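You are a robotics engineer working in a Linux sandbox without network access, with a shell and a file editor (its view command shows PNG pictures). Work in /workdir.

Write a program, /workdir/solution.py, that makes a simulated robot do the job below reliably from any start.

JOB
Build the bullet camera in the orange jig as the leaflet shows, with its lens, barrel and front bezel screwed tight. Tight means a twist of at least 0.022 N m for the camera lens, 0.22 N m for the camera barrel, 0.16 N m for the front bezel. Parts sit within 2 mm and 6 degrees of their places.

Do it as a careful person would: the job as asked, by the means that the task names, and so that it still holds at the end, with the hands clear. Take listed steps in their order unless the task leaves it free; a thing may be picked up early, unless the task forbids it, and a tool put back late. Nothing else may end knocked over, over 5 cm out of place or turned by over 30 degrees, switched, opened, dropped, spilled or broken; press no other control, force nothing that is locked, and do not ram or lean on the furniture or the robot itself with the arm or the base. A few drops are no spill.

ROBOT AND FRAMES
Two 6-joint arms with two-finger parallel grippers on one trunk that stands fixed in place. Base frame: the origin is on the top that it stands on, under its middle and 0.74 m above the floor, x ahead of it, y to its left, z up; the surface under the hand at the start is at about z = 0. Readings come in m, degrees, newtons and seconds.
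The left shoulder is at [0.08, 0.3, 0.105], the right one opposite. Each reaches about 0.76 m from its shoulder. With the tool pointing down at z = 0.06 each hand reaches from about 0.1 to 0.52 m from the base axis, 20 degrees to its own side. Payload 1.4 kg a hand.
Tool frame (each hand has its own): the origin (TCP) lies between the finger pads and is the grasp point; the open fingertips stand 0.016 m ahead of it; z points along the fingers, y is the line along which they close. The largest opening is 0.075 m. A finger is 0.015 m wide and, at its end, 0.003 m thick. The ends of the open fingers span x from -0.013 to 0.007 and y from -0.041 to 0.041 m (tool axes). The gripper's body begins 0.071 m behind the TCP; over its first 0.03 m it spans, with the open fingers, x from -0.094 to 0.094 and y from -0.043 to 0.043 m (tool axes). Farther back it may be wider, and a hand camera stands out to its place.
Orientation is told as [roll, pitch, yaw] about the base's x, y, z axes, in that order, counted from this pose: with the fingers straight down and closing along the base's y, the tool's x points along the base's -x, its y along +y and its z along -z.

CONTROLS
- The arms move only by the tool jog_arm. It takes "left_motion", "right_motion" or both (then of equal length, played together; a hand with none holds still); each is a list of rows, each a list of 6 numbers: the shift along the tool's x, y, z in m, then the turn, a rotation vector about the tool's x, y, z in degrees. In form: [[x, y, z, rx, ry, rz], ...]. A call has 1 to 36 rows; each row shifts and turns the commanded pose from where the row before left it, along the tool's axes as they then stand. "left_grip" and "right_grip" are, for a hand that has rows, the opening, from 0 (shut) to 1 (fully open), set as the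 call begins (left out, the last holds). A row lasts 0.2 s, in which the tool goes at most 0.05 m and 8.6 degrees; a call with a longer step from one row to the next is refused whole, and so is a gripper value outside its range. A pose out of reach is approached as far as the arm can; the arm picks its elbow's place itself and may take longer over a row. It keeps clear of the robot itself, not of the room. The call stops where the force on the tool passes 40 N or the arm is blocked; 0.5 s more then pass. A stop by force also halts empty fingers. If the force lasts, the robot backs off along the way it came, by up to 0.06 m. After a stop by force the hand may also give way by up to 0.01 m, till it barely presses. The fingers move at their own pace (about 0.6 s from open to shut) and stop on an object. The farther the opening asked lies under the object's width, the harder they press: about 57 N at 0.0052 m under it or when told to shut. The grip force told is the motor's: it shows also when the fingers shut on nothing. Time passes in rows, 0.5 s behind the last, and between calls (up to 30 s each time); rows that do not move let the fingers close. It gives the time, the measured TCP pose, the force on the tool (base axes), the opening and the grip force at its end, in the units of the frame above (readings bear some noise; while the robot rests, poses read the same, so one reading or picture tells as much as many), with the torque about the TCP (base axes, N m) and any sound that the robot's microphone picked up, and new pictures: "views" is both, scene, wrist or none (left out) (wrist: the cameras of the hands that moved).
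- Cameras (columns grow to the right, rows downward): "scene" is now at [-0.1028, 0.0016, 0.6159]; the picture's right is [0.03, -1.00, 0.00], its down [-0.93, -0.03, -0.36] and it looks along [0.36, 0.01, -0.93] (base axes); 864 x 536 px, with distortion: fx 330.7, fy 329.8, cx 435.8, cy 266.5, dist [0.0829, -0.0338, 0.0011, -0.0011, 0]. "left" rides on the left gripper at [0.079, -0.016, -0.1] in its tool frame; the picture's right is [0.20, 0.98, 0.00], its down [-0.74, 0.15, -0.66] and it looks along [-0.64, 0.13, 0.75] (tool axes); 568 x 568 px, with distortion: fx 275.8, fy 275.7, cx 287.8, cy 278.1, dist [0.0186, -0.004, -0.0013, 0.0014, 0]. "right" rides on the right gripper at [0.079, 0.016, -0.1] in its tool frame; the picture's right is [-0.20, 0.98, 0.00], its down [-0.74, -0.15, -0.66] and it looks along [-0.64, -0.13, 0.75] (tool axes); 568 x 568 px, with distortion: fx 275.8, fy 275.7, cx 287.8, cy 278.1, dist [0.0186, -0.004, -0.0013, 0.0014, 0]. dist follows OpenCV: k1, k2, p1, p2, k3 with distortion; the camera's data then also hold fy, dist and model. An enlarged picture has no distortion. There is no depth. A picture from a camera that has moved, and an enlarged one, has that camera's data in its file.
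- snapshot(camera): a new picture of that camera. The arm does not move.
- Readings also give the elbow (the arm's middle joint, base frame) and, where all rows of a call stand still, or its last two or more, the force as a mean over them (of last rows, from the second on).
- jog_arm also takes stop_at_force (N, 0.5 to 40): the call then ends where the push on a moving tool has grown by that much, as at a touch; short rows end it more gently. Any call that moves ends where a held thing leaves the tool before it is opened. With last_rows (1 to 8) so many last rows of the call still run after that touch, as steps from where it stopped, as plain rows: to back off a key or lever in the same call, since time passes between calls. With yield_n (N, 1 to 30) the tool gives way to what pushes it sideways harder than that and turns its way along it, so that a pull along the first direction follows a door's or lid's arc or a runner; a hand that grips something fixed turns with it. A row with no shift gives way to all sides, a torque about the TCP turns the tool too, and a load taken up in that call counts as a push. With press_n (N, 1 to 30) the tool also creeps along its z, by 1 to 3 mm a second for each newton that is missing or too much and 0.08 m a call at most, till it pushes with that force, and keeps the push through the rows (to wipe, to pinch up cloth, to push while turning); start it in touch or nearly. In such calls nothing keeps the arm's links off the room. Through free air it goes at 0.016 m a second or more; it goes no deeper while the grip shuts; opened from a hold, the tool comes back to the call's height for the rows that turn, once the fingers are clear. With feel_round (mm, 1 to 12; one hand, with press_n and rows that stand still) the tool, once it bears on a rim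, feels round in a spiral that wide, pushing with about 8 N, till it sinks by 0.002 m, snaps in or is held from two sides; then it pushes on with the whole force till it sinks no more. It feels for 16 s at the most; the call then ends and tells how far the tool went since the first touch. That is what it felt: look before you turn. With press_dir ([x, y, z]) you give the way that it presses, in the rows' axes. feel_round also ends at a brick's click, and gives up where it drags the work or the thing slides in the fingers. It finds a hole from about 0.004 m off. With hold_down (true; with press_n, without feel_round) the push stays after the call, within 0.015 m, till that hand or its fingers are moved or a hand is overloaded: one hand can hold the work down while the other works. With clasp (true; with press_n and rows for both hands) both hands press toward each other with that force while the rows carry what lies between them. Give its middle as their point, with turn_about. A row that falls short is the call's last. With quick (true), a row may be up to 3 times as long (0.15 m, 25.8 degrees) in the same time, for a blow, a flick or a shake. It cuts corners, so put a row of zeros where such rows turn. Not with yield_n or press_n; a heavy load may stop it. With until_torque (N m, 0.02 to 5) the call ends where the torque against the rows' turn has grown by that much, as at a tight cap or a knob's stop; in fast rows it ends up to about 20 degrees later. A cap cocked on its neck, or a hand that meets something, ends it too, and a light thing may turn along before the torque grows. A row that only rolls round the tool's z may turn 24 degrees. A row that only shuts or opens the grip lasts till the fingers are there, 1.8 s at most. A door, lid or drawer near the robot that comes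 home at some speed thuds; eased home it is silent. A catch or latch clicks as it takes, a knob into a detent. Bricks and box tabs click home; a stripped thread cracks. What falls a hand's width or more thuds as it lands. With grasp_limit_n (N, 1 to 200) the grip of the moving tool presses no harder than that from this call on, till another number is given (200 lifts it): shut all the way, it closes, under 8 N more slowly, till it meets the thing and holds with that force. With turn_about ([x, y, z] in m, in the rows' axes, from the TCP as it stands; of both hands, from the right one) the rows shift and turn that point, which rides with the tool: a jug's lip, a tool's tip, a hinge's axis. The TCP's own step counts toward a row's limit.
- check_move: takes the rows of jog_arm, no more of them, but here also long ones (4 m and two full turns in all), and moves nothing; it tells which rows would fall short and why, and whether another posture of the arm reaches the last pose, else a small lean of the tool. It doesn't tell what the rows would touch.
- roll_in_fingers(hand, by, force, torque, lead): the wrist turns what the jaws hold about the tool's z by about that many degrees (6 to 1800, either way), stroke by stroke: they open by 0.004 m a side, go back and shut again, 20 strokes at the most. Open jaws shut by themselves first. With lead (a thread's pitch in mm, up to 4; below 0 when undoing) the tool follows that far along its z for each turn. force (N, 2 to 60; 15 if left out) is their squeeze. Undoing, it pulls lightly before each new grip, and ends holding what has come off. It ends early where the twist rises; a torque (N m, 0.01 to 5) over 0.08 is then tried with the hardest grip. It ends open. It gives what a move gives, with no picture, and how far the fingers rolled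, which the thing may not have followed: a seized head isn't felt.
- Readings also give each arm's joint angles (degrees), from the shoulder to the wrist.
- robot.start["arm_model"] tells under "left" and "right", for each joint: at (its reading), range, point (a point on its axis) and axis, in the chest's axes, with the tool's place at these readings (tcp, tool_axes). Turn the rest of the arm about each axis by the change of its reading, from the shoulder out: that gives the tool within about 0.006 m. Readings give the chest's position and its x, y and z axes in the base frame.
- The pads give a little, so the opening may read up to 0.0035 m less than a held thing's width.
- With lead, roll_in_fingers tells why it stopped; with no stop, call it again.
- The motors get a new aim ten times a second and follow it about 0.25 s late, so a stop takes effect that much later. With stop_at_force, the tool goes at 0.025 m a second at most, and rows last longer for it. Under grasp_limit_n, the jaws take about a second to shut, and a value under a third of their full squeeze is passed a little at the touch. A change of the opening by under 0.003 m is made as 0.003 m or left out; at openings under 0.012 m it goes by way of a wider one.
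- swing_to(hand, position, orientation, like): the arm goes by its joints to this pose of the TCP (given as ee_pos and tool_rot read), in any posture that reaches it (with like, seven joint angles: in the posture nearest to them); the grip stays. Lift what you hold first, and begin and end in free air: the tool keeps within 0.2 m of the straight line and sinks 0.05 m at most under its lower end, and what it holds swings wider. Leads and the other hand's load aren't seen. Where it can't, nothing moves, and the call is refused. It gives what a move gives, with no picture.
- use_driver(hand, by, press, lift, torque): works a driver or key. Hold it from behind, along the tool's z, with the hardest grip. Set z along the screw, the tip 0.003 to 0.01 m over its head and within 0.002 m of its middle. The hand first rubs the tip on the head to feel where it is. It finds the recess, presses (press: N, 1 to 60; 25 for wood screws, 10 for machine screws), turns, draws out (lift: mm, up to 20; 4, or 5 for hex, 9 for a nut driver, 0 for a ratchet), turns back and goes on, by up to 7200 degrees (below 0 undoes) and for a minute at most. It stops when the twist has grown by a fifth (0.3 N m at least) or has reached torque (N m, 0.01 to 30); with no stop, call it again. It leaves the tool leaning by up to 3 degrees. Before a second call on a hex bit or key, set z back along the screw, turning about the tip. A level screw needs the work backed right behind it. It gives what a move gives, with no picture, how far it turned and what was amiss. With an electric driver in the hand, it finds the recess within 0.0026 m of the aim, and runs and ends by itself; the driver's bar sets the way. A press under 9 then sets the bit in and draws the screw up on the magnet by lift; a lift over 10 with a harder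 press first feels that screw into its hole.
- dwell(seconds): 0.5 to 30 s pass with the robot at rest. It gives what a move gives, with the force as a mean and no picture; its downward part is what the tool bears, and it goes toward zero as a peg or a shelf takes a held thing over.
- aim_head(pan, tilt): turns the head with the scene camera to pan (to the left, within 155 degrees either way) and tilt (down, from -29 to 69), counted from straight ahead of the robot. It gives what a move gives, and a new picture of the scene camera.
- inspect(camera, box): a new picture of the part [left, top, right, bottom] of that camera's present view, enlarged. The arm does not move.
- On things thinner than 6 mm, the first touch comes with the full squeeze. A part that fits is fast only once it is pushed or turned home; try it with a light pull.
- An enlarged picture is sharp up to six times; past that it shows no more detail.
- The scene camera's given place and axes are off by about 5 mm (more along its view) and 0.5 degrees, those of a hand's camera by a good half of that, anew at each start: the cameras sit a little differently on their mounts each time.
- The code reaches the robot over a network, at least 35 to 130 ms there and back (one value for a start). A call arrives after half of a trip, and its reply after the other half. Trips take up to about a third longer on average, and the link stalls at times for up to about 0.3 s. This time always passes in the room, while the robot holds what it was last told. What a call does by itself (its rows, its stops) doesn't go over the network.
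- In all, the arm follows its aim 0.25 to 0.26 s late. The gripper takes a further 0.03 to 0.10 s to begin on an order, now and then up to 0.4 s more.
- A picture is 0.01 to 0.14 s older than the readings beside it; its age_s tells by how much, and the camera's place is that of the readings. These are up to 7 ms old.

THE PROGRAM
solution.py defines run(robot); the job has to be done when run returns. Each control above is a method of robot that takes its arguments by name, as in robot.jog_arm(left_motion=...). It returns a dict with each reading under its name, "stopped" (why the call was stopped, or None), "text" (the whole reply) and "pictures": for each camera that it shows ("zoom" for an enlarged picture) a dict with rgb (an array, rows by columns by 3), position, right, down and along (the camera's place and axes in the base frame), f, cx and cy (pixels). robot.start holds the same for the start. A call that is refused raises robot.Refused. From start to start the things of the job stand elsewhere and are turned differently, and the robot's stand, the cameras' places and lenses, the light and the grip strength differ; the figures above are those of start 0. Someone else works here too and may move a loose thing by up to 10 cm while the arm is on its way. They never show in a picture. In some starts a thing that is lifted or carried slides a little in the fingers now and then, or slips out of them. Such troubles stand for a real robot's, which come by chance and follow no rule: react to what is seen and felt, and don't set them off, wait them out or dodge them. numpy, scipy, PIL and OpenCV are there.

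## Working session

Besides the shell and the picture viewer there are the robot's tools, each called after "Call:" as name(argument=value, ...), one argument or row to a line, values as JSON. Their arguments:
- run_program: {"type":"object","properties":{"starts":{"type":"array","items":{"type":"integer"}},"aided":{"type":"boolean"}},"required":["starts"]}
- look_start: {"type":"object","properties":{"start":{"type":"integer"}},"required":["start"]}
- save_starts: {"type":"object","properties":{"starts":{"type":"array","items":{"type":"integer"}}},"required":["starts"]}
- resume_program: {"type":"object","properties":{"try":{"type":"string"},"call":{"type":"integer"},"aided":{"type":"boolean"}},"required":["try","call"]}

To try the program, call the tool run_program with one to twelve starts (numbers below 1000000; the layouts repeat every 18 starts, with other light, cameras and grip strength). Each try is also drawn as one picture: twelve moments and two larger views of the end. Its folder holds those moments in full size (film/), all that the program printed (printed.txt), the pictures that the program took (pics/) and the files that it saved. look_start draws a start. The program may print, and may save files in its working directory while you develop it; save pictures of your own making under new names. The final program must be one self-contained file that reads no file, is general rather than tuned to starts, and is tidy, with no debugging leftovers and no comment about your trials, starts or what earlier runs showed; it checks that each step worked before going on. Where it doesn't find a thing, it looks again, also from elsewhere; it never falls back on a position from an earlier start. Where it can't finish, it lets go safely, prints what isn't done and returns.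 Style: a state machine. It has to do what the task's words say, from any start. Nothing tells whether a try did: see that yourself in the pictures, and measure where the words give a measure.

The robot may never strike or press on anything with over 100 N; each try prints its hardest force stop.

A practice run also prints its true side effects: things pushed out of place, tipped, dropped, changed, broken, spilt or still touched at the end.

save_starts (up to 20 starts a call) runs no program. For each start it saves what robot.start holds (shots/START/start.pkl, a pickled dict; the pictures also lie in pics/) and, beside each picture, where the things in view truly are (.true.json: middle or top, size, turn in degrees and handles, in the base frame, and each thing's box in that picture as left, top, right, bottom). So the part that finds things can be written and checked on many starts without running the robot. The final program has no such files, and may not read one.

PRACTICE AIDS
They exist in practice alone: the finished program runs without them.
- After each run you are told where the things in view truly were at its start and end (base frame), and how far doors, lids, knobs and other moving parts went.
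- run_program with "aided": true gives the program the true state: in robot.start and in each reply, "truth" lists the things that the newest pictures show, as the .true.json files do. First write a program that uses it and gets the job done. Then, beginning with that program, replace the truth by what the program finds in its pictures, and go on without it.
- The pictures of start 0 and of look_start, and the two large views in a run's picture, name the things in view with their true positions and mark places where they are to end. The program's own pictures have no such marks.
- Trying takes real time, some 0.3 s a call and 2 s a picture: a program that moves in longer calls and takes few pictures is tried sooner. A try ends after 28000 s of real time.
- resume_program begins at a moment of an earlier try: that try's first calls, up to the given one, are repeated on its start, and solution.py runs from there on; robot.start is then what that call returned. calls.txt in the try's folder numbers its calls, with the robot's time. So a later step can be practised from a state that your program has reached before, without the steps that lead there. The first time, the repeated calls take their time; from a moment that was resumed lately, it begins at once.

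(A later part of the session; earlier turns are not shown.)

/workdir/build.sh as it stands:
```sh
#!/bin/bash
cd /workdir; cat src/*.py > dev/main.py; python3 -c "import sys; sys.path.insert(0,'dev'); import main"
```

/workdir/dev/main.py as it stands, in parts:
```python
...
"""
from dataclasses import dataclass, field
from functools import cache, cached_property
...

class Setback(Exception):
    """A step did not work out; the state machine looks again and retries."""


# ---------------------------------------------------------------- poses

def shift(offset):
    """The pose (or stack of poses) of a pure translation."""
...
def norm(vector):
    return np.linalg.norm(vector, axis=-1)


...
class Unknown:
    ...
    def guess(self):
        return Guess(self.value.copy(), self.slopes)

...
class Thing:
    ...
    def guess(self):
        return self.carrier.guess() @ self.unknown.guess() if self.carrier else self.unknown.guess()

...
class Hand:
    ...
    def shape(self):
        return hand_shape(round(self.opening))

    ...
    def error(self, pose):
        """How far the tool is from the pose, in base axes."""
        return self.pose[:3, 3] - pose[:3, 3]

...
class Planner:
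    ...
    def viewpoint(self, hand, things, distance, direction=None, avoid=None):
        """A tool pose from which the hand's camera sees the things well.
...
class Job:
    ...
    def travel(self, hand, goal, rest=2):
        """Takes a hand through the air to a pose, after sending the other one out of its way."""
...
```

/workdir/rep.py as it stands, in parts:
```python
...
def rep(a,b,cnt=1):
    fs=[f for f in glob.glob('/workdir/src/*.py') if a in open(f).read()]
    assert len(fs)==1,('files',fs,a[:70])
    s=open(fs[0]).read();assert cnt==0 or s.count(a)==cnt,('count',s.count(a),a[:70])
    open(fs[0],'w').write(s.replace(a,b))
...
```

```bash
cd /workdir && cat src/e_search.py src/g_hand.py src/h_scene.py
```

```text
# ---------------------------------------------------------------- searching

WORK_AREA = np.array([[-40, -580], [680, 520]])
ARM_FEET = {"left": np.array([60.0, 300, 0]), "right": np.array([60.0, -300, 0])}


def trunk_shape():
    shape = Shape().tube(58, 0, 15, rims=(0, 0)).box((35, 42), 0, 250, (-5, 0), (0, 0))
    for foot in ARM_FEET.values():
        shape.tube(50, 0, 65, at=foot[:2], rims=(0, 0))
    return shape


TRUNK = trunk_shape(), np.eye(4)
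TABLE = Shape().box((2000, 2000), -200, 0), np.eye(4)


def spread(across, up, tilt, yaw):
    """A covariance from standard deviations in mm and degrees."""
    return np.diag(np.square([across, across, up, tilt * DEG, tilt * DEG, yaw * DEG]))


def table_grid(pitch):
    xs, ys = np.meshgrid(*(np.arange(low, high, pitch) for low, high in WORK_AREA.T))
    return np.c_[xs.ravel(), ys.ravel(), np.zeros(xs.size)]


def attitudes(kind, toppled):
    """The ways in which a thing may rest, about its middle: upright, or else leaning and lying."""
    if toppled:
        leans = (14, 28, 90, 103) if kind.may_lie else (14, 28)
        turns = [turn(Z, way * DEG) @ turn(X, lean * DEG)
                 for lean in leans for way in range(0, 360, 15 if lean > 45 else 45)]
    elif kind is LEAFLET:
        turns = turn(Z, np.arange(-120, -60, 1.5) * DEG)
    else:
        step = np.clip(7 / kind.shape.radius, 3 * DEG, 10 * DEG)
        turns = turn(Z, np.arange(0, 2 * np.pi / kind.symmetry, step) if kind.symmetry else [0])
    return np.array(turns) @ shift(-kind.shape.middle)


def rest_along_sight(view, shape, pose, solids):
    """Moves a pose along the line of sight until the shape rests on the table or on the solids."""
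    ray = apply(pose, shape.middle)[0] - view.pose[:3, 3]
    skin = apply(pose, shape.skin)
    column = Shape().hull(np.vstack([skin, skin + 25 * Z]))
    for step in shift((np.arange(25) - skin[:, 2].min())[:, None] * ray / ray[2]):
        if gap(column, step, solids) > -1.5:
            return step @ pose
    return None


def propose(views, kind, solids, thorough):
    """Yields (view, place) for the spots that look most like a thing of this kind."""
    shape, hits, places = kind.shape, [], []
    reach = np.clip(shape.radius, 60, 90)
    spots = table_grid(1.9 * reach) + Z * shape.middle[2]
    ways = attitudes(kind, False)[::7 if kind.grip else 2]
    if thorough and kind.grip:
        ways = np.concatenate([ways, attitudes(kind, True)[::5]])
    for view in views:
        for spot, seen in zip(spots, apply(inv(view.pose), spots)):
            if seen[2] < 100 or not view.shows(view.project(seen), -reach * view.focal / seen[2]):
                continue
            if thorough or all(view.colour_area(colour, seen, reach + 20) > 0.1 * shape.radius ** 2
                               for colour, _ in shape.paints):
                hits += [(score, view, view.pose @ pose) for way in inv(view.pose) @ shift(spot) @ ways
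                         for score, pose in view.slide(shape, way, reach, True, 4)]
    for _, view, pose in sorted(hits, key=lambda hit: -hit[0]):
        ray = apply(pose, shape.middle)[0] - view.pose[:3, 3]
        place = view.pose[:3, 3] + ray * (shape.middle[2] - view.pose[2, 3]) / ray[2]
        outside = (np.clip(place[:2], *WORK_AREA) != place[:2]).any()
        if outside or any(norm(place - other) < 0.7 * shape.radius + 4 for other in places):
            continue
        if view.shows(view.project(apply(inv(view.pose) @ pose, shape.skin))).mean() > (0.8 if kind.grip else 0.5):
            places.append(place)
            pose = rest_along_sight(view, shape, pose, solids)
            if pose is not None and view.clear(apply(inv(view.pose) @ pose, shape.skin), solids).mean() > 0.4:
                yield view, apply(pose, shape.middle)[0]


def identify(view, kind, place, solids):
    """The likeliest (score, pose) of a thing of this kind whose middle is near place."""
    shape = kind.shape
    loose = spread(5, 5, 8 if kind.grip else 0.5, 10)
    best = 0, None
    for toppled in (False, True) if kind.grip else (False,):
        starts = [view.slide(shape, inv(view.pose) @ shift(place) @ way, 6 + shape.radius / 6, True)[0]
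                  for way in attitudes(kind, toppled)]
        for _, pose in sorted(starts, key=lambda start: -start[0])[:3]:
            if toppled and kind.symmetry:
                pose = view.match(shape, pose, loose, solids).pose
                pose = max((view.slide(shape, pose @ shift(shape.middle) @ way, 2)[0]
                            for way in attitudes(kind, False)), key=lambda start: start[0])[1]
            fit = view.match(shape, pose, loose, solids)
            score = fit.score * (0.5 + 0.5 * view.colour_share(shape, fit.pose, solids))
            score *= min(1, 0.1 + 1.3 * fit.share_seen) * (0.93 if toppled else 1)
            if score > best[0]:
                best = score, view.pose @ fit.pose
        if best[0] > 0.7:
            break
    return best


# ---------------------------------------------------------------- the robot

class Link:
    """Calls the robot and keeps its latest readings."""

    def __init__(self, robot):
        self.robot = robot
        self.readings = dict(robot.start)

    def __call__(self, control, **arguments):
        try:
            reply = getattr(self.robot, control)(**arguments)
        except self.robot.Refused as refusal:
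            raise Setback(f"{control} was refused: {refusal}") from refusal
        self.readings.update(reply)
        return reply


def pose_of_picture(picture):
    axes = np.column_stack([picture["right"], picture["down"], picture["along"]])
    return shift(1000 * np.array(picture["position"])) @ turn(Rotation.from_matrix(axes).as_rotvec())


class Camera:
    """A camera on a carrier, the head or a hand, with a mount that is only roughly known."""

    def __init__(self, link, name, carrier, mount):
        self.link, self.name, self.carrier, self.mount = link, name, carrier, mount
        self.lens = link.robot.start["pictures"][name]
        self.size = np.array(self.lens["rgb"].shape[1::-1])

    def guess(self):
        return self.carrier.guess() @ self.mount.guess()

    def pixels(self, points):
        points = apply(inv(self.guess().pose), points)
        flat = np.clip(points[:, :2] / np.maximum(points[:, 2:], 1), -1.3, 1.3)
        square = (flat ** 2).sum(1, keepdims=True)
        first, second = self.lens.get("dist", (0, 0))[:2]
        return flat * (1 + first * square + second * square ** 2) * self.lens["f"] + [self.lens["cx"], self.lens["cy"]]

    def look(self, points):
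        """An enlarged picture that takes in the points."""
        pixels = np.clip(self.pixels(points), 0, self.size)
        half = self.size / 2 * np.clip((np.ptp(pixels, axis=0) / self.size).max(), 1 / 6, 1)
        middle = np.clip((pixels.min(0) + pixels.max(0)) / 2, half, self.size - half)
        box = np.rint([*(middle - half), *(middle + half)]).astype(int).tolist()
        return View(self.link("inspect", camera=self.name, box=box)["pictures"]["zoom"], self.guess().pose)


class Head:
    def __init__(self, link, belief):
        self.link, self.belief = link, belief
        self.pose = pose_of_picture(link.robot.start["pictures"]["scene"])
        self.camera = Camera(link, "scene", self, Unknown(belief, np.eye(4), spread(5, 9, 0.5, 0.5)))

    def guess(self):
        return self.belief.certain(self.pose)

    def aim(self, pan, tilt):
        self.pose = pose_of_picture(self.link("aim_head", pan=pan, tilt=tilt)["pictures"]["scene"])
        self.camera.mount.loosen(spread(0.5, 0.5, 0.1, 0.1))


class Hand:
    """One arm with its gripper and camera. Poses are true ones; joint angles are as read."""
    WIDEST = 75
    # What the arm's calibration leaves unexplained, and over what travel that changes.
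    WOBBLE, WOBBLE_TRAVEL = spread(0.6, 0.6, 0.17, 0.17), 200
    # The first joint bears no weight, so the arm stays behind its motor by up to this angle.
    BACKLASH = np.array([0.15, 0, 0, 0, 0, 0]) * DEG
    lag = 0 * BACKLASH

    def __init__(self, link, belief, side):
        self.link, self.side = link, side
        self.outward = 1 if side == "left" else -1
        self.arm = Kinematics(ARM_FEET[side])
        self.stand = Unknown(belief, self.arm.stand, spread(10, 4, 0.7, 1))
        self.offset = Unknown(belief, self.arm.offset, np.diag(np.square([1, 1, 1.5, 3, 3, 2])) * DEG ** 2)
        self.arm.sag[:] = np.array([0, 0.0004, 0.0004, 0.01, 0.008, 0]) * DEG
        self.sag = Unknown(belief, self.arm.sag, np.diag(np.square([0, 0.001, 0.002, 0.003, 0.003, 0])) * DEG ** 2)
        self.wobble = Unknown(belief, np.eye(4), self.WOBBLE)
        mount = inv(self.read_pose) @ pose_of_picture(link.robot.start["pictures"][side])
        self.camera = Camera(link, side, self, Unknown(belief, mount, spread(2.2, 4, 0.25, 0.25)))
        self.aim = self.read_pose
        self.load = None

    def reading(self, name):
        return np.array(self.link.readings[f"{self.side}_{name}"], float)

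    @property
    def read_pose(self):
        turning = Rotation.from_euler("xyz", self.reading("tool_rot"), degrees=True).as_rotvec()
        return shift(1000 * self.reading("ee_pos")) @ turn(turning) @ turn(Y, np.pi)

    @property
    def joints(self):
        return self.arm.read_joints(self.read_pose) + self.lag

    @property
    def opening(self):
        return 1000 * float(self.reading("width"))

    @property
    def shape(self):
        return hand_shape(round(self.opening))

    @property
    def pose(self):
        return self.arm.true_pose(self.joints) @ self.wobble.value

    def guess(self):
        pose = self.arm.true_pose(self.joints)
        screws, levers = self.arm.screws(self.joints + self.arm.offset)
        slopes = (adjoint(self.arm.stand) @ self.stand.slopes
                  + screws.T @ (self.offset.slopes + levers[:, None] * self.sag.slopes))
        return Guess(pose, adjoint(inv(pose)) @ slopes) @ self.wobble.guess()

    def solids(self):
        return [(self.shape, self.pose)] + self.arm.links(self.joints)

    def joints_for(self, poses):
        return self.arm.joints_for(poses @ inv(self.wobble.value))

    def _jog(self, aims, **options):
        """Sends the rows that lead through the aims; tells why they were cut short, if they were."""
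        rows, before, joints = [], self.read_pose, self.joints
        for aim in aims:
            step = to_twist(inv(self.aim) @ aim)
            row = np.r_[np.round(step[:3] / 1000, 4), np.round(step[3:] / DEG, 2)]
            self.aim = self.aim @ from_twist(np.r_[row[:3] * 1000, row[3:] * DEG])
            rows.append(row.tolist())
        reply = self.link("jog_arm", **{f"{self.side}_motion": rows}, **options)
        reason = reply["stopped"] or ("out of reach" if "out of reach" in reply["text"] else None)
        if reason:
            self.aim, aims = self.read_pose, []
        motors = self.arm.read_joints(self.read_pose)
        for passed in [*(self.arm.read_joints(aim) for aim in aims[:-3]), motors]:
            joints = np.clip(joints, passed - self.BACKLASH, passed + self.BACKLASH)
        self.lag = joints - motors
        moved = to_twist(inv(before) @ self.read_pose)
        keep = np.exp(-(15 + norm(moved[:3]) + 100 * norm(moved[3:])) / self.WOBBLE_TRAVEL)
        self.wobble.become(Guess(from_twist(keep * to_twist(self.wobble.value)), keep * self.wobble.slopes),
                           (1 - keep ** 2) * self.WOBBLE)
        return reason

    def follow(self, path, pace=35, rest=0, **options):
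        """Moves through the joint angles of path, at pace mm a row, and then rests for so many rows."""
        fine = np.concatenate([path[:1]] + [np.linspace(a, b, 21)[1:] for a, b in zip(path, path[1:])])
        poses = self.arm.read_pose(fine)
        steps = to_twist(inv(poses[:-1]) @ poses[1:])
        effort = np.maximum(norm(steps[:, :3]) / pace, norm(steps[:, 3:]) / (min(pace, 7) * DEG))
        effort = np.r_[0, np.cumsum(effort + 1e-6)]
        marks = np.linspace(0, effort[-1], int(effort[-1]) + 2)[1:]
        aims = list(self.arm.read_pose(np.column_stack([np.interp(marks, effort, angles) for angles in fine.T])))
        aims += aims[-1:] * rest
        for first in range(0, len(aims), 36):
            reason = self._jog(aims[first:first + 36], **options)
            if reason:
                return reason
        return None

    def glide(self, *poses, pace=8, **options):
        """Moves straight from pose to pose."""
        path = [self.arm.read_joints(self.aim)]
        for pose in poses:
            start = self.arm.true_pose(path[-1]) @ self.wobble.value
            path.extend(self.joints_for(between(start, pose, 1 + int(norm(pose[:3, 3] - start[:3, 3]) / 8))))
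        if not np.isfinite(path).all():
            raise Setback("a pose is out of reach")
        return self.follow(np.clip(path, *self.arm.LIMITS), pace, **options)

    def error(self, pose):
        """How far the tool is from the pose, in base axes."""
        return self.pose[:3, 3] - pose[:3, 3]

    def settle(self, pose, tolerance=0.5, tries=4):
        """Corrects the aim until the tool, free in the air, has truly come to the pose."""
        for _ in range(tries):
            if norm(self.error(pose) * [1, 1, 0.5]) < tolerance:
                break
            wanted = self.joints_for(pose)
            wanted += np.clip(3 * (wanted - self.joints), -self.BACKLASH, self.BACKLASH)
            stopped = self.follow(np.array([self.arm.read_joints(self.aim), wanted]), 5, rest=1)
            trail = to_twist(inv(self.aim) @ self.read_pose)
            if stopped or norm(trail[:3]) > 8:
                raise Setback(f"the {self.side} hand met something")
            self.aim = self.aim @ from_twist(0.35 * trail)

    def grip(self, opening, force=200):
        share = float(np.clip(opening / self.WIDEST, 0, 1))
        self._jog([self.aim] * 2, grasp_limit_n=force, **{f"{self.side}_grip": share})


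# ---------------------------------------------------------------- what is where

class Scene:
    """The things on the table and the robot among them, kept up to date by looking."""
    # Large and distinct things are sought first, so that they can't be taken for the small ones.
    KINDS = (LEAFLET, JIG, RIBBED_BOARD, PEG_BOARD, BARREL, CAP, RING, POWER, DIODES, SENSOR, BEZEL,
             HOOD, LENS, BRASS, BRASS, NYLON, NYLON)

    def __init__(self, robot):
        self.link, self.belief = Link(robot), Belief()
        self.head = Head(self.link, self.belief)
        self.hands = [Hand(self.link, self.belief, side) for side in ARM_FEET]
        self.things = [Thing(self.belief, kind) for kind in self.KINDS]

    def the(self, kind):
        return next(thing for thing in self.things if thing.kind is kind)

    def solids(self, *without):
        """The (shape, pose) of everything known but these things and hands."""
        return ([TRUNK] + [solid for hand in self.hands if hand not in without for solid in hand.solids()]
                + [(thing.shape, thing.pose) for thing in self.things if thing.found and thing not in without])

    def _measure(self, view, shape, predict, others, reach=0, turnable=False):
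        """Fits a shape near its predicted pose in the camera's axes; gives the fit and its noise."""
        guess = predict()
        doubt = self.belief.doubt(guess)
        reach = max(reach, 3 * np.sqrt(np.trace(doubt[:3, :3])))
        loose = 9 * doubt + spread(1, 1, 1, 1)

        def better(fit, starts):
            fits = [fit] + [view.match(shape, start, loose, others) for start in starts]
            return max(fits, key=lambda rival: rival.score * min(1, 4 * rival.share_seen) + 0.02 * (rival is fit))

        fit = better(view.match(shape, guess.pose, loose, others),
                     [pose for _, pose in view.slide(shape, guess.pose, min(reach, 60), count=2)])
        if turnable and doubt[5, 5] > (0.8 * DEG) ** 2:
            fit = better(fit, fit.pose @ turn(Z, np.array([-9, -6, -3, 3, 6, 9]) * DEG))
        eye = inv(fit.pose)[:3, 3]
        noise = 4 * inv(fit.information + inv(spread(100, 100, 300, 300)))
        noise[:3, :3] += np.outer(eye, eye) * 0.007 ** 2 + np.eye(3) * (0.1 ** 2 + eye @ eye * 3e-4 ** 2)
        about_middle = adjoint(shift(shape.middle))
        return fit, noise + about_middle @ spread(0, 0, 0.2 + 8 / shape.radius, 0.2) @ about_middle.T

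    def sight(self, camera, view, thing, least=0.45, reach=0):
        """Measures a thing in a view. Tells whether it is there, or None if too little of it is in sight."""
        def predict():
            return camera.guess().inverse() @ thing.guess()

        view.pose = camera.guess().pose
        others = self.solids(thing)
        points, _, _, lengths = view.outline(thing.shape, predict().pose)
        if lengths[view.clear(apply(predict().pose, points), others)].sum() < 0.2:
            return None
        fit, noise = self._measure(view, thing.shape, predict, others, reach, thing.kind.grip and thing.kind.symmetry)
        if fit.score < least or fit.share_seen < 0.15:
            return False
        if self.belief.surprise(predict(), fit.pose, noise) > 5.5:
            if fit.score < least + 0.1 or thing.kind is JIG:
                return False
            thing.unknown.loosen(spread(5, 3, 5, 10) if thing.kind.grip else spread(5, 0, 0, 3))
        self.belief.observe(predict, fit.pose, noise)
        return True

    def look(self, camera, *things, margin=8, **options):
        """Takes one picture of the things and measures them; tells for each whether it is there."""
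        points = np.vstack([apply(thing.pose, thing.shape.skin) for thing in things])
        view = camera.look(np.vstack([points + margin * way for way in (X, -X, Y, -Y)]))
        return [self.sight(camera, view, thing, **options) for thing in things]

    def look_at_fingers(self, hand):
        """Measures where a hand's camera sits, by the outlines of its own fingers."""
        shape = finger_shape(hand.opening)

        def predict():
            return hand.camera.mount.guess().inverse()

        view = hand.camera.look(apply(hand.pose, 1.2 * shape.skin))
        fit, noise = self._measure(view, shape, predict, ())
        if fit.score > 0.8 and self.belief.surprise(predict(), fit.pose, noise) < 5:
            self.belief.observe(predict, fit.pose, noise)
            return True
        return False

    def tiles(self):
        """Pictures from the head that cover the work area."""
        return [self.head.camera.look(np.array([[x, y - 250, 0], [x, y + 250, 0]]))
                for x in (130, 400) for y in (-340, 0, 310)]

    def find(self, thing, camera, views, thorough=False):
        """Seeks a thing in the views and looks closely at the likeliest spots; tells whether it was found."""
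        kind, solids = thing.kind, self.solids(thing)
        best = 0, None, None
        parts = [(Shape().hull(other.shape.skin), other.pose) for other in self.things
                 if other.found and other.kind.grip and other is not thing and other.shape.radius > 0.9 * kind.shape.radius]

        def on_a_part(view, place):
            eye = view.pose[:3, 3]
            return not in_sight(np.array([2 * place - eye]), eye, parts)[0]

        spots = (spot for spot in propose(views, kind, solids, thorough) if thorough or not on_a_part(*spot))
        for view, place in islice(spots, 8 if thorough else 3):
            if kind is not LEAFLET:
                view = camera.look(place + (thing.shape.radius + 12) * np.array([X, -X, Y, -Y]))
            score, pose = identify(view, kind, place, solids)
            score *= 0.65 if on_a_part(view, place) else 1
            best = max(best, (score, pose, view), key=lambda hit: hit[0])
            if score > 0.6:
                break
        score, pose, view = best
        if score < (0.45 if thorough else 0.55):
            return False
        if not kind.grip or tilt_of(pose) < 4 * DEG:
            pose = shift(pose[:3, 3]) @ turn(Z, yaw_of(pose))
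        rested = rest_along_sight(view, thing.shape, pose, solids if kind.grip else ())
        thing.put(pose if rested is None else rested, spread(8, 2.5, 4, 5) if kind.grip else spread(10, 0.1, 0.05, 3))
        self.sight(camera, view, thing, least=0.35)
        return True

    def survey(self):
        """Seeks from the head all the things whose place is not known."""
        camera, tiles = self.head.camera, self.tiles()
        overview = None
        for thing in self.things:
            if not thing.found:
                if not thing.kind.grip:
                    overview = overview or [camera.look(np.array([[100, -450, 0], [100, 450, 0], [700, 0, 260]]))]
                views = tiles if thing.kind.grip else overview
                self.find(thing, camera, views) or self.find(thing, camera, views, thorough=True)
```

```bash
cd /workdir && cat src/i_plan.py src/j_job.py
```

```text
# ---------------------------------------------------------------- planning

AZIMUTHS = np.arange(0, 360, 15) * DEG
PITCHES = np.array([0, 7, -7, 14, -14, 22, -22, 30, -30, 40, -40, 50, -50, 58, -58]) * DEG
SHALLOWER = np.array([0, 1.5])
PLAY = 4  # between a part and each open finger


@cache
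def grasps(kind):
    """The tool poses, in a part's axes, that hold it: by azimuth, pitch and depth."""
    _, height, past = kind.grip
    return (turn(Z, AZIMUTHS)[:, None, None] @ shift([0, kind.wall, height]) @ turn(Y, np.pi + PITCHES)[:, None]
            @ lift(past - FINGERTIP - SHALLOWER))


@dataclass
class Move:
    """How a part gets from where it is to a goal."""
    cost: float
    hand: Hand
    grasp: np.ndarray
    goal: np.ndarray


class Planner:
    """Chooses grasps, viewpoints and ways that keep the arms clear of everything known."""

    def __init__(self, scene):
        self.scene = scene
        self.random = np.random.default_rng(0)

    def clearance(self, hand, joints, solids=None):
        """The room around a hand, its load and its forearm at each set of joint angles."""
        solids = solids or self.scene.solids(hand, hand.load) + [TABLE]
        poses = hand.arm.true_pose(joints)
        bodies = [(hand.shape, poses)] + hand.arm.links(joints)[1:]
        if hand.load:
            bodies.append((hand.load.shape, poses @ hand.load.unknown.value))
        return np.min([gap(shape, where, solids) for shape, where in bodies], axis=0)

    @staticmethod
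    def raised(hand, pose, height):
        """The pose, with the fingertips and their load at least that high, leaning as far as the arm needs."""
        lowest = apply(pose, hand.shape.skin)[:, 2].min()
        if hand.load:
            lowest = min(lowest, apply(pose @ hand.load.unknown.value, hand.load.shape.skin)[:, 2].min())
        pose = lift(max(0.0, height - lowest)) @ pose
        leans = turned(pose, unit(np.cross(pose[:3, 3] - hand.arm.foot, Z)), np.arange(0, 70, 3) * DEG)
        return leans[np.minimum(hand.arm.slack(leans), 2 * DEG).argmax()]

    def route(self, hand, goal, solids):
        """Joint angles that lead a hand to the goal pose, over and round the solids."""
        start, end = hand.arm.read_joints(hand.aim), hand.joints_for(goal)
        if not np.isfinite(end).all():
            raise Setback("a pose is out of reach")
        short = norm(hand.error(goal)[:2]) < 50
        best = -np.inf, None
        for attempt, height in enumerate([0] * int(short) + [85, 120, 160] + [130] * 25):
            vias = [hand.joints_for(self.raised(hand, pose, height)) for pose in (hand.pose, goal)]
            if attempt > 3:
                vias.insert(1, np.mean(vias, 0) + self.random.normal(0, [15, 15, 15, 10, 5, 30]) * DEG)
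            corners = np.clip([start, *vias, end], *hand.arm.LIMITS)
            if not np.isfinite(corners).all():
                continue
            path = np.concatenate([np.linspace(a, b, 2 + int(abs(b - a).max() / DEG / 2))
                                   for a, b in zip(corners, corners[1:])])
            room = self.clearance(hand, path, solids)
            places = hand.arm.true_pose(path)[:, :3, 3]
            needed = np.minimum(18, np.minimum(room[0] - 1 + 0.15 * np.maximum(norm(places - places[0]) - 30, 0),
                                               room[-1] - 1 + 0.15 * np.maximum(norm(places - places[-1]) - 30, 0)))
            best = max(best, ((room - needed).min(), path), key=lambda way: way[0])
            if best[0] >= 0:
                break
        if best[0] < -8:
            raise Setback("no free way was found")
        return best[1]

    def viewpoint(self, hand, things, distance, direction=None, avoid=None):
        """A tool pose from which the hand's camera sees the things well.

        It looks from about that distance, from the given direction, or across the direction to avoid.
        """
        count = 6000
        middle = np.mean([thing.middle for thing in things], 0)
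        yaw, pitch, roll = (self.random.uniform(-1, 1, (count, 3)) * [180, 45, 20] * DEG).T
        poses = turn(Z, yaw) @ turn(Y, np.pi + pitch) @ turn(X, roll)
        sight = unit(np.c_[self.random.uniform([-0.5, -0.7], [0.5, 0.1], (count, 2)), np.ones(count)])
        sight = sight * distance * self.random.uniform(0.9, 1.7, (count, 1))
        poses[:, :3, 3] = middle - apply(poses @ hand.camera.mount.value, sight[:, None])[:, 0]
        poses = poses[(hand.arm.slack(poses) > 5 * DEG) & (poses[:, 2, 3] > 75)]
        poses = np.concatenate([[hand.pose], poses])
        eyes = (poses @ hand.camera.mount.value)[:, :3, 3]
        cost = norm(eyes - middle) / distance + 0.1 * norm(hand.joints_for(poses) - hand.joints)
        if direction is not None:
            cost += 2 * norm(unit(eyes - middle) - unit(direction))
        if avoid is not None:
            cost += 1.5 * (unit(eyes - middle) @ unit(avoid)) ** 2
            cost[0] -= 0.3
        order = np.argsort(cost)[:1200]
        order = order[self.clearance(hand, hand.joints_for(poses[order])) > 28][:40]
        if not len(order):
            raise Setback("no place to look from was found")
        for thing in things:
            solids, pose = self.scene.solids(hand, thing), thing.pose
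            for index in order:
                points = apply(pose, thing.shape.outline(apply(inv(pose), eyes[index])[0])[0])
                seen = in_sight(points, eyes[index], solids + [(hand.shape, poses[index])])
                cost[index] += 3 * (1 - seen.mean()) / len(things)
        return poses[order[cost[order].argmin()]]

    @staticmethod
    def _strain(hand, tools, rise):
        """What speaks against each tool pose, from which the hand has to rise so far, for the arm."""
        slack = np.minimum(hand.arm.slack(tools), hand.arm.slack(lift(rise) @ tools)) / DEG
        lean = (np.pi - tilt_of(tools)) / DEG
        cost = lean / 15 + 3 / np.clip(slack, 2, 12) + 0.3 * hand.arm.joints_for(tools)[..., 5] ** 2
        return np.where((slack > 2) & (lean < 62), cost, np.inf)

    @staticmethod
    def _crowding(hand, kind, tools, solids):
        """What speaks against each tool pose for lack of room, with the fingers open and shut."""
        room = np.minimum(*(gap(hand_shape(round(2 * (kind.grip[0] + play))), tools, solids) for play in (PLAY, 0)))
        for shape, frames in hand.arm.links(hand.arm.joints_for(tools))[1:]:
            room = np.minimum(room, gap(shape, frames, solids) - 5)
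        return np.where(room > 0.7, 6 / np.clip(room, 0.7, 8) - 0.75, np.inf)

    def move(self, part, start, goal, rise):
        """The best Move of a part from start to goal, which it has to come down to by rise."""
        solids = self.scene.solids(part, *self.scene.hands) + [TABLE]
        holds, count = grasps(part.kind), len(AZIMUTHS)
        twists = np.arange(0, count, count // (part.kind.symmetry or count))
        ends = (np.arange(count) + twists[:, None]) % count
        best = Move(np.inf, None, None, None)
        for hand in self.scene.hands:
            tools = np.array([start @ holds, goal @ holds])
            costs = np.array([self._strain(hand, *end) for end in zip(tools, (25, rise))]) + SHALLOWER / 2
            unchecked = np.isfinite(costs)
            while True:
                totals = costs[0] + costs[1][ends]
                twist, *hold = np.unravel_index(np.argsort(totals, None)[:40], totals.shape)
                chosen = np.zeros_like(unchecked)
                chosen[0][tuple(hold)] = chosen[1][ends[twist, hold[0]], hold[1], hold[2]] = True
                chosen &= unchecked
                if totals.min() >= best.cost or not chosen.any():
                    break
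                costs[chosen] += self._crowding(hand, part.kind, tools[chosen], solids)
                unchecked &= ~chosen
            if totals.min() < best.cost:
                best = Move(totals.min(), hand, holds[tuple(hold)][0], goal @ turn(Z, AZIMUTHS[twists[twist[0]]]))
        return best

# ---------------------------------------------------------------- the job

@dataclass
class Step:
    """One part's place in the camera, in the tail cap's axes."""
    kind: Kind
    guide: Kind             # what it is centred on
    x: float
    seat: float             # the height of its foot when it is home
    entry: float            # the height of its foot when it first meets its guide
    drop: float = 0         # how far above its seat the fingers have to let go


STEPS = (Step(CAP, JIG, 0, 0, 8),
         Step(RING, CAP, 0, 23.2, 35, 13),
         Step(POWER, CAP, 0, 39, 77, 1),
         Step(BRASS, CAP, -17, 40.6, 77),
         Step(BRASS, CAP, 17, 40.6, 77),
         Step(SENSOR, CAP, 0, 53, 77),
         Step(LENS, SENSOR, 0, 64, 66.6),
         Step(NYLON, CAP, -17, 54.6, 77),
         Step(NYLON, CAP, 17, 54.6, 77),
         Step(DIODES, CAP, 0, 68.6, 90),
         Step(HOOD, LENS, 0, 74.6, 90),
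         Step(BARREL, CAP, 0, 33, 92),
         Step(BEZEL, BARREL, 0, 89, 92))
POCKET_FLOOR = 10


class Job:
    PARKED = np.array([75, -10, 105, 82, 0, 0]) * DEG

    def __init__(self, robot):
        self.scene = Scene(robot)
        self.planner = Planner(self.scene)

    def other(self, hand):
        return next(other for other in self.scene.hands if other is not hand)

    def travel(self, hand, goal, rest=2):
        """Takes a hand through the air to a pose, after sending the other one out of its way."""
        other = self.other(hand)
        path = self.planner.route(hand, goal, self.scene.solids(hand, other, hand.load) + [TABLE])
        if self.planner.clearance(hand, path, other.solids()).min() < 25:
            if other.load:
                path = self.planner.route(hand, goal, self.scene.solids(hand) + [TABLE])
            else:
                self.park(other)
        stopped = hand.follow(path, rest=rest)
        if stopped:
            raise Setback(f"the {hand.side} arm was stopped: {stopped}")

    def park(self, hand):
        goal = hand.arm.true_pose(self.PARKED * [hand.outward, 1, 1, 1, 1, 1])
        if norm(hand.error(goal)) > 10:
            hand.follow(self.planner.route(hand, goal, self.scene.solids(hand, hand.load) + [TABLE]))

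    def start(self):
        for hand in self.scene.hands:
            hand.follow(np.array([hand.joints, self.PARKED * [hand.outward, 1, 1, 1, 1, 1]]))
        self.scene.head.aim(0, 58)
        self.scene.survey()

    def calibrate(self):
        scene = self.scene
        jig = scene.the(JIG)
        for hand in scene.hands:
            hand.grip(50)
            boards = [scene.the(kind) for kind in (RIBBED_BOARD, PEG_BOARD) if scene.the(kind).found]
            board = min(boards or [jig], key=lambda thing: norm(thing.middle - hand.arm.foot))
            fingers = 0
            for thing, distance, swing in (jig, 270, 0), (board, 250, -50), (board, 230, 50), (jig, 210, 70), (jig, 210, -70):
                direction = apply(turn(Z, swing * DEG), unit(hand.arm.foot - thing.middle))[0] + 2 * Z
                self.travel(hand, self.planner.viewpoint(hand, [thing], distance, direction))
                if fingers < 2:
                    fingers += scene.look_at_fingers(hand)
                doubt = scene.belief.doubt(hand.camera.guess().inverse() @ thing.guess())
                scene.look(hand.camera, thing, margin=8 + 2 * np.sqrt(np.trace(doubt[:3, :3])))
            hand.grip(hand.WIDEST)
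            self.park(hand)

    def goal(self, step, height):
        """The pose of the step's part with its foot at this height of the camera."""
        scene = self.scene
        if step.kind is CAP:
            return scene.the(JIG).pose @ lift(POCKET_FLOOR + height)
        base = scene.the(CAP).pose
        base = base @ turn(Z, 0 if base[0, 1] > 0 else np.pi)
        centre = apply(inv(base), scene.the(step.guide).middle)[0] * (step.guide is not CAP)
        return base @ shift([centre[0] + step.x, centre[1], height])

    def level(self, part):
        """Takes a part that looks upright to be so."""
        belief, pose = self.scene.belief, part.pose
        upright = shift(part.middle) @ turn(Z, yaw_of(pose)) @ shift(-part.shape.middle)
        noise = spread(1000, 1000, 0.15, 1000)
        if tilt_of(pose) < 5 * DEG and belief.surprise(part.guess(), upright, noise) < 4:
            belief.observe(part.guess, upright, noise)

    def centre_between_fingers(self, part):
        """Takes in that the pads hold a part by its middle, with its axis in their plane."""
        if not part.kind.wall:
            held = part.unknown.value @ lift(part.kind.grip[1])
            point = self.scene.belief.certain(inv(part.unknown.value) @ shift(held[:3, 3]))
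            centred = shift(held[:3, 3] * [1, 0, 1]) @ turn(np.cross(held[:3, 2], -held[1, 2] * Y))
            across = np.r_[0, 0, 0, np.cross(held[:3, 2], Y)]
            sure = np.diag([1e-4, 1 / 0.2 ** 2, 1e-4, 1, 1, 1]) + np.outer(across, across) / (0.7 * DEG) ** 2
            self.scene.belief.observe(lambda: part.unknown.guess() @ point, centred, inv(sure))

    def pick(self, part, move):
        scene, hand = self.scene, move.hand
        top = apply(part.pose, part.shape.skin)[:, 2].max()
        self.travel(hand, self.planner.raised(hand, part.pose @ move.grasp, top + 15))
        part.unknown.loosen(spread(2, 2, 1, 2))
        if not scene.look(hand.camera, part, margin=12, reach=10)[0]:
            raise Setback(f"the {part.kind.name} is not where it was")
        self.level(part)
        hand.grip(2 * (part.kind.grip[0] + PLAY))
        tool = part.pose @ move.grasp
        hand.settle(self.planner.raised(hand, tool, top + 5), 1)
        scene.look(hand.camera, part)
        tool = part.pose @ move.grasp
        hand.glide(lift(6) @ tool, tool, pace=5, rest=1)
        hand.settle(tool, 0.7, 2)
        hand.grip(0, part.kind.squeeze)
        part.pass_to(hand, spread(0.7, 0.4, 1, 1))
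        self.centre_between_fingers(part)
        hand.load = part
        hand.glide(lift(22) @ tool, pace=6, rest=1)
        scene.look(hand.camera, part, least=0.35)

    def holding(self, hand, goal):
        """The tool pose that puts the hand's load at the goal, in the turn nearest to its present one."""
        part = hand.load
        twist = yaw_of(inv(goal) @ part.pose)
        if part.kind.symmetry:
            twist = np.round(twist * part.kind.symmetry / (2 * np.pi)) * 2 * np.pi / part.kind.symmetry
        return goal @ turn(Z, twist) @ inv(part.unknown.value)

    def hover(self, part, move, step):
        scene, hand = self.scene, move.hand
        guide, watcher = scene.the(step.guide), self.other(hand)
        above = max(step.entry, 77 * (step.kind is not CAP)) + 10 - step.seat - step.drop
        self.travel(hand, self.planner.raised(hand, lift(above) @ move.goal @ inv(part.unknown.value), 0))
        scene.look(hand.camera, guide, part, least=0.35)
        hand.glide(self.holding(hand, self.goal(step, step.entry + 4)), pace=5)
        self.travel(watcher, self.planner.viewpoint(watcher, [guide, part], 250,
                                                    avoid=hand.camera.guess().pose[:3, 3] - part.middle))
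        for camera in hand.camera, watcher.camera:
            scene.look(camera, guide, part, least=0.35)

    def release(self, hand, carrier):
        part = hand.load
        hand.grip(2 * (part.kind.grip[0] + PLAY))
        part.pass_to(carrier, spread(0.7, 3, 1.5, 1.5))
        self.scene.the(CAP).unknown.loosen(spread(0.7, 0.05, 0.1, 1))
        hand.load = None
```

```bash
cd /workdir && cat dev/hooks.py dev/ex.py solution.py lg.sh v.sh rep.py dev/util.py; ls runs | tail -12
```

```text
"""dev only: logging by wrapping the program's methods"""
from util import *
import builtins,traceback
cv2.setNumThreads(1)
G=type('G',(),dict(n=0,pic=0,f=None,scene=None,truth={},t0=time.time(),last=None,save=True))
def L(*a):
    if G.f is None: G.f=open('log.txt','w');os.makedirs('fit',exist_ok=True)
    print('[%d]'%G.n,*a,file=G.f,flush=True)
def P(T): return '%s t%.1f y%.1f'%(T[:3,3].round(1),tilt_of(T)/DEG,yaw_of(T)/DEG)
def wrapm(cls,name):
    def deco(f):
        old=getattr(cls,name);setattr(cls,name,lambda *a,**k:f(old,*a,**k))
    return deco
@wrapm(Link,'__call__')
def _(old,s,control,**k):
    r=old(s,control,**k);G.n+=1
    if control=='jog_arm':
        h='left' if 'left_motion' in k else 'right'
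        ex=[l for l in r['text'].split('\n') if l and not l.startswith(('left_','right_','chest','head','t:')) and 'allow' not in l]
        L(' jog',h[0],len(k[h+'_motion']),{a:(round(b,2) if isinstance(b,float) else b) for a,b in k.items() if 'motion' not in a} or '','F',r[h+'_ft_force'],r[h+'_wrist_torque'],'w%.1f'%(r[h+'_width']*1e3),r[h+'_grip_force'],'t',r['t'],r['stopped'] or '',ex or '')
    if 'truth' in r:
        G.truth={}
        for t in r['truth']: G.truth.setdefault(t['name'],[]).append(t)
    return r
def TR(name): return ' | '.join('%s t%s y%s'%((np.array(t['centre'])*1e3).round(0),t['tilt'],t['yaw']) for t in G.truth.get(name,[]))
@wrapm(Scene,'_measure')
def _(old,s,view,shape,predict,others,*a):
    fit,noise=old(s,view,shape,predict,others,*a);g=predict();G.last=(fit,s.belief.surprise(g,fit.pose,noise),(apply(fit.pose,shape.middle)-apply(g.pose,shape.middle))[0],others)
    return fit,noise
def save(view,shape,pose,name,others=()):
    G.pic+=1
    if G.save:
        with open('fits.pkl','ab') as f: pickle.dump((G.pic,name,view.focal,view.centre,pose,view.pose,(lambda P:P[~view.clear(apply(pose,P),others)])(view.outline(shape,pose)[0])),f)
        im=draw(view,[(shape,pose)],1,True,others);cv2.imwrite('fit/%03d_%s.jpg'%(G.pic,name.replace(' ','_')),im)
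    return '#%d'%G.pic
@wrapm(Scene,'sight')
def _(old,s,camera,view,thing,*a,**k):
    G.last=None;r=old(s,camera,view,thing,*a,**k)
    if G.last:
        f,sur,d,o=G.last;L('  see',camera.name[0],thing.kind.name,r,'s%.2f v%.2f m%.1f'%(f.score,f.share_seen,sur),d.round(1),P(thing.pose),save(view,thing.shape,f.pose,thing.kind.name,o))
    return r
@wrapm(Scene,'look_at_fingers')
def _(old,s,hand):
    r=old(s,hand);f,sur,d,o=G.last;L('  fingers',hand.side,r,'s%.2f m%.1f'%(f.score,sur),d.round(1));return r
@wrapm(main,'identify')
def _(old,view,kind,place,solids):
    r=old(view,kind,place,solids);L('  id',kind.name,place.round(0),'%.2f'%r[0],(P(r[1])+' '+save(view,kind.shape,inv(view.pose)@r[1],'id_'+kind.name,solids)) if r[0] else '');return r
def say(*a): L('SAY',*a);builtins.print(*a)
main.print=say
def checkpoint(job,name,**extra):
    link=job.scene.link;r=link.robot;link.robot=None;link.readings.pop('pictures',None)
    pickle.dump((job,extra,G.n),open(name+'.pkl','wb'));link.robot=r;L('CHECKPOINT',name)
def restore(path,robot):
    job,extra,G.n=pickle.load(open(path,'rb'));job.scene.link.robot=robot;job.scene.link.readings.update(robot.start)
    K={k.name:k for k in Scene.KINDS}
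    for t in job.scene.things: t.kind=K[t.kind.name];t.shape=t.kind.shape
    return job,extra
@wrapm(Hand,'settle')
def _(old,s,pose,*a,**k):
    G.target=pose;G.errs=[polar(s,pose)]
    try: return old(s,pose,*a,**k)
    finally: L(' settled',*G.errs);G.target=None
G.target=None
def polar(h,pose): return (turn(Z,-h.joints[0])[:3,:3]@h.error(pose)).round(1)
@wrapm(Hand,'_jog')
def _(old,s,*a,**k):
    r=old(s,*a,**k)
    if G.target is not None: G.errs+=[polar(s,G.target),'%.2f'%(s.lag[0]/DEG)]
    return r
@wrapm(Planner,'move')
def _(old,s,part,start,goal,*a,**k):
    t=time.time();m=old(s,part,start,goal,*a,**k)
    L('plan',part.kind.name,'%.1f %.1fs'%(m.cost,time.time()-t),m.hand and(m.hand.side,'lean %.0f'%(180-tilt_of(m.grasp)/DEG),*[str((m.hand.joints_for(T@m.grasp)/DEG).round()) for T in(start,m.goal)]));return m
def snap(j,cam,pts,name,m=6):
    pts=np.atleast_2d(pts);v=cam.look(np.vstack([pts+m*w for w in(X,-X,Y,-Y)]));G.pic+=1
    cv2.imwrite('fit/%03d_%s.jpg'%(G.pic,name),(255*(np.clip(v.image[...,::-1],0,255)/255)**.7).astype(np.uint8));L('snap',name,'#%d'%G.pic)
def guarded(f):
    def run(robot):
        try: f(robot)
        except Exception as e: L('EXC',repr(e),[(f.name,f.lineno) for f in traceback.extract_tb(e.__traceback__) if f.name not in('_','<lambda>')]);builtins.print('EXC',repr(e))
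    return run
@wrapm(Planner,'route')
def _(old,s,hand,goal,solids,*a,**k):
    t=time.time();p=old(s,hand,goal,solids,*a,**k);t=time.time()-t;r=s.clearance(hand,p,solids)
    if t>1.5 or r.min()<min(r[0],r[-1],18)-1: L(' route',hand.side,'%.1fs'%t,r[0].round(),r.min().round(),r[-1].round())
    return p
from hooks import *
def rel(j,part): return P(inv(j.goal(STEPS[1],0))@part.pose)
def both(j,h,*things):
    for c in h.camera,j.other(h).camera: j.scene.look(c,*things,least=.35)
def down(j,h,st,zs,stop=3):
    for z in zs:
        T=j.holding(h,j.goal(st,z));h.glide(T,pace=1.5,rest=1);L('z',z,h.error(T))
        if h.error(T)[2]>stop: return False
    return True
def fetch(j,i):
    st=STEPS[i];s=j.scene;part=[t for t in s.things if t.kind is st.kind][st.x>0]
    m=j.planner.move(part,part.pose,j.goal(st,st.seat+st.drop),max(st.entry,77)+4-st.seat-st.drop);h=m.hand
    j.pick(part,m);L('TRUTH',TR(st.kind.name));j.hover(part,m,st);L('TRUTH',TR(st.kind.name),TR('tail cap'))
    h.settle(j.holding(h,j.goal(st,st.entry+1.5)));s.look(h.camera,s.the(st.guide),part,least=.35);h.settle(j.holding(h,j.goal(st,st.entry+1.5)));checkpoint(j,'h%d'%i)
    return st,part,h
def leave(j,i,part,h):
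    s=j.scene;j.release(h,s.the(CAP));h.glide(lift(25)@h.pose,j.planner.raised(h,h.pose,115),rest=2);both(j,h,s.the(CAP),part);L('TRUTH',TR(part.kind.name),'rel',rel(j,part));checkpoint(j,'s%d'%i)
def whole(j,i):
    st,part,h=fetch(j,i);e=st.seat+st.drop
    down(j,h,st,[z for z in(st.entry-2,st.entry-5,st.entry-9,e+3) if z>e+2]+[e]);leave(j,i,part,h)
import sys; sys.path.insert(0,'/workdir/dev')
from ex import *
@guarded
def run(robot):
    j,_=restore('/workdir/runs/021_start10/s3.pkl',robot);s=j.scene;cap=s.the(CAP);cap.unknown.loosen(spread(1,.5,.3,1))
    st,part,h=fetch(j,4)
    for d in [0*X,Y,-Y,X,-X,1.7*Y,-1.7*Y,1.7*X,-1.7*X,2.6*Y,2.6*X]:
        T=lambda z:j.holding(h,j.goal(st,z))@shift(d)
        h.settle(T(78.5));L('OFFSET',d)
        for z in 75,73,71:
            h.glide(T(z),pace=1,rest=1);L('z',z,h.error(T(z)))
            if h.error(T(z))[2]>2.8: break
        L('TRUTH',TR('brass spacer'),TR('tail cap'))
        h.glide(T(79),pace=3,rest=1);cap.unknown.loosen(spread(.7,.05,.1,1));part.unknown.loosen(spread(.3,.3,2,0));s.look(h.camera,cap,part)
#!/bin/bash
# lg.sh [run] [width]: log of the last (or given) run; plain jogs are left out unless ALL=1
d=$(ls -d /workdir/runs/$1* | tail -1); cat $d/log.txt | sed "s/'grasp_limit_n'/lim/; s/'left_grip'/g/; s/'right_grip'/g/; s/  */ /g; s/\[ /[/g; s/ \]/]/g; s/\['stop.*//" | awk -v all=$ALL '/^\[[0-9]*\] jog [lr] [0-9]* F/ && !/stop|reach/ && !all {p=$0; next} /^\[[0-9]*\] z / && p {sub(/.* F /,"F ",p); sub(/ t .*/,"",p); $0=$0" "p} {print; p=""}' | cut -c1-${2:-200}
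#!/bin/bash
# v.sh run width n1 n2 ... : montage of fit pictures
d=$(ls -d /workdir/runs/$1* | tail -1); w=$2; shift; shift; rm -f /tmp/m.png; fs=""
for n in "$@"; do fs="$fs $(ls $d/fit/$(printf %03d $n)_*)"; done
python3 /workdir/mont.py $((1800/w < $# ? 1800/w : $#)) $w $fs
import glob
def rep(a,b,cnt=1):
    fs=[f for f in glob.glob('/workdir/src/*.py') if a in open(f).read()]
    assert len(fs)==1,('files',fs,a[:70])
    s=open(fs[0]).read();assert cnt==0 or s.count(a)==cnt,('count',s.count(a),a[:70])
    open(fs[0],'w').write(s.replace(a,b))
def cut(a,z,b):
    """replace from the start of a up to (not including) z"""
    fs=[f for f in glob.glob('/workdir/src/*.py') if a in open(f).read()]
    assert len(fs)==1,('files',fs,a[:70])
    s=open(fs[0]).read();assert s.count(a)==1,('count',a[:70]);i=s.index(a);j=len(s) if z is None else s.index(z,i+len(a))
    open(fs[0],'w').write(s[:i]+b+s[j:])
import sys,json,glob,pickle,os,time; sys.path.insert(0,'/workdir/dev')
from main import *
import main
np.set_printoptions(precision=2,suppress=True,linewidth=200)
def loadpic(path):
    d=json.load(open(path[:-4]+'.json'));d['rgb']=cv2.imread(path)[...,::-1].copy();return d
def campose(d):
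    T=shift(np.array(d['position'])*1e3);T[:3,:3]=Rotation.from_matrix(np.array([d['right'],d['down'],d['along']]).T).as_matrix();return T
def load(path):
    d=loadpic(path);return View(d,campose(d))
def draw(v,items,scale=1,crop=False,others=()):
    im=cv2.resize((255*(np.clip(v.image[...,::-1],0,255)/255)**.7).astype(np.uint8),None,fx=scale,fy=scale,interpolation=cv2.INTER_CUBIC)
    for M,T in items:
        P,uv,n,_=v.outline(M,T)
        if not len(P): continue
        ok=v.clear(apply(T,P),others);w=max(1.5,.2*v.focal/T[2,3]);d,st=[a[:,4] for a in v._edges_across(uv,n,4,w)]
        for p,g,o in zip(uv,(abs(d)<w*.8)&(st>.2),ok): cv2.circle(im,tuple(int(x) for x in np.clip((p+.5)*scale-.5,-1e4,1e4)*16),16,(255,128,0) if not o else(0,255,0) if g else(0,0,255),-1,cv2.LINE_AA,4)
    if crop:
        c=(uv.min(0)+uv.max(0))/2*scale;s=min(1500,int((uv.max(0)-uv.min(0)).max()*scale*1.3)+10);im=cv2.getRectSubPix(im,(s,s),tuple(c))
    return im
def montage(ims,cols,w,out='/tmp/m.png',labels=None):
    ims=[cv2.resize(i,(w,int(i.shape[0]*w/i.shape[1])),interpolation=cv2.INTER_AREA if w<i.shape[1] else cv2.INTER_CUBIC) for i in ims];h=max(i.shape[0] for i in ims)
    ims=[cv2.copyMakeBorder(i,0,h-i.shape[0],0,0,cv2.BORDER_CONSTANT) for i in ims]
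    for i,l in zip(ims,labels or []): cv2.putText(i,l,(3,14),0,0.45,(0,0,0),3);cv2.putText(i,l,(3,14),0,0.45,(0,255,255),1)
    while len(ims)%cols: ims.append(np.zeros_like(ims[0]))
    cv2.imwrite(out,np.vstack([np.hstack(ims[i:i+cols]) for i in range(0,len(ims),cols)]))
U=np.array([1,1,1,DEG,DEG,DEG])
def fits_of(run):
    d=sorted(glob.glob('/workdir/runs/%s*'%run))[-1];J=[(f,json.load(open(f))) for f in sorted(glob.glob(d+'/pics/*zoom.json'))];f=open(d+'/fits.pkl','rb');R={}
    while 1:
        try: n,name,fo,ce,pose,cam,hid=pickle.load(f)
        except EOFError: return R
        c=sorted((norm(np.array(j['position'])*1e3-cam[:3,3]),p) for p,j in J if abs(j['f']-fo)<.01 and abs(j['cx']-ce[0])<.01 and abs(j['cy']-ce[1])<.01)
        if c: R[n]=(c[0][1][:-5]+'.png',pose,name,cam)
012_start7
013_start10
014_start10
015_start10
016_start10
017_start10
018_start10
019_start10
020_start10
021_start10
022_start10
023_start10
```

```bash
cd /workdir && cat > /tmp/e.py <<'EOF'
from rep import *
rep('''        noise[:3, :3] += np.outer(eye, eye) * 0.007 ** 2 + np.eye(3) * (0.1 ** 2 + eye @ eye * 3e-4 ** 2)
''','''        noise[:3, :3] += (np.outer(eye, eye) * (0.002 + 0.25 / shape.radius) ** 2
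                          + np.eye(3) * (0.1 ** 2 + eye @ eye * 3e-4 ** 2))
''')
rep('''class Setback(Exception):
    """A step did not work out; the state machine looks again and retries."""
''','''class Setback(Exception):
    """A step did not work out; the state machine looks again and retries."""


class NoWay(Setback):
    """A move can't be planned; nothing has moved."""
''')
rep('''        if not np.isfinite(end).all():
            raise Setback("a pose is out of reach")''','''        if not np.isfinite(end).all():
            raise NoWay("a pose is out of reach")''')
rep('raise Setback("no free way was found")','raise NoWay("no free way was found")')
rep('''    def viewpoint(self, hand, things, distance, direction=None, avoid=None):
        """A tool pose from which the hand's camera sees the things well.
''','''    def viewpoints(self, hand, things, distance, direction=None, avoid=None):
        """Tool poses from which the hand's camera sees the things well, the best first.
''')
rep('''        if not len(order):
            raise Setback("no place to look from was found")
''','')
rep('return poses[order[cost[order].argmin()]]','return poses[order[cost[order].argsort()]]')
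rep('''    def park(self, hand):''','''    def go_and_see(self, hand, things, distance, **wishes):
        """Takes a hand to where its camera sees the things; tells whether there was a way."""
        for pose in self.planner.viewpoints(hand, things, distance, **wishes)[:5]:
            with suppress(NoWay):
                if norm(hand.error(pose)) > 1:
                    self.travel(hand, pose)
                return True
        return False

    def park(self, hand):''')
rep('''                self.travel(hand, self.planner.viewpoint(hand, [thing], distance, direction))
''','''                if not self.go_and_see(hand, [thing], distance, direction=direction):
                    continue
''')
rep('''        self.travel(watcher, self.planner.viewpoint(watcher, [guide, part], 250,
                                                    avoid=hand.camera.guess().pose[:3, 3] - part.middle))
''','''        self.go_and_see(watcher, [guide, part], 250, avoid=hand.camera.guess().pose[:3, 3] - part.middle)
''')
rep('from dataclasses import','from contextlib import suppress\nfrom dataclasses import')
EOF
python3 /tmp/e.py 2>&1 | tail -3; PYTHONPATH=. python3 /tmp/e.py && ./build.sh && ./lg.sh 023 | tail -20
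```

```text
Traceback (most recent call last):
  File "/tmp/e.py", line 2, in <module>
    rep('''        noise[:3, :3] += np.outer(eye, eye) * 0.007 ** 2 + np.eye(3) * (0.1 ** 2 + eye @ eye * 3e-4 ** 2)
    ~~~^^^^^^^^^^^^^^^^^^^^^^^^^^^^^^^^^^^^^^^^^^^^^^^^^^^^^^^^^^^^^^^^^^^^^^^^^^^^^^^^^^^^^^^^^^^^^^^^^^^^^^^^^^^^^
  File "/workdir/rep.py", line 4, in rep
    assert len(fs)==1,('files',fs,a[:70])
           ^^^^^^^^^^
AssertionError: ('files', [], '        noise[:3, :3] += np.outer(eye, eye) * 0.007 ** 2 + np.eye(3) *')
```

```bash
cd /workdir && ./build.sh && grep -c "go_and_see" dev/main.py && ./lg.sh 023 | tail -14
```

```text
3
[193] plan brass spacer 3.0 2.1s ('left', 'lean 0', '[-84. 41. 72. 65. 2. 5.]', '[-52. 18. 96. 65. 1. 36.]')
[196] see l brass spacer True s0.82 v1.00 m1.4 [2.8 0.4 1.6] [115.1 -104.4 -0.3] t0.4 y-0.0 #1
[197] jog l 2 {lim: 200, g: 0.24} F [-0.5, -0.8, 0.3] [0.03, 0.01, 0.0] w18.0 0.1 t 347.0 
[198] settled [-0. -1. 9.9] [0.2 -0. 0.2] -0.15
[199] see l brass spacer True s0.84 v1.00 m4.5 [-1.8 -0.2 -0.3] [114.4 -104.4 0.] t0.0 y-0.0 #2
[201] settled [1.2 1.1 0.5] [0.6 0.1 -0.5] 0.15
[202] jog l 2 {lim: 20, g: 0.0} F [-0.2, 3.7, 0.5] [-0.02, 0.02, 0.0] w8.8 35.9 t 353.0 
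[204] see l brass spacer True s0.85 v0.63 m1.5 [0.1 -0. 1.6] [114.3 -104.9 19.8] t0.4 y-0.1 #3
[204] TRUTH [111. -102. 26.] t0 y100.0 | [279. 96. 57.] t0 y-101.0
[206] see l tail cap True s0.74 v0.33 m1.4 [-0.6 1.2 0.8] [281.1 77.1 10.5] t0.2 y-90.2 #4
[206] see l brass spacer True s0.77 v0.63 m1.5 [-0. -0.2 2.1] [280. 57.9 95.7] t0.3 y0.1 #5
[207] EXC Setback('no free way was found') [('run', 79), ('run', 6), ('fetch', 13), ('hover', 1499), ('travel', 1398), ('route', 1276)]
```

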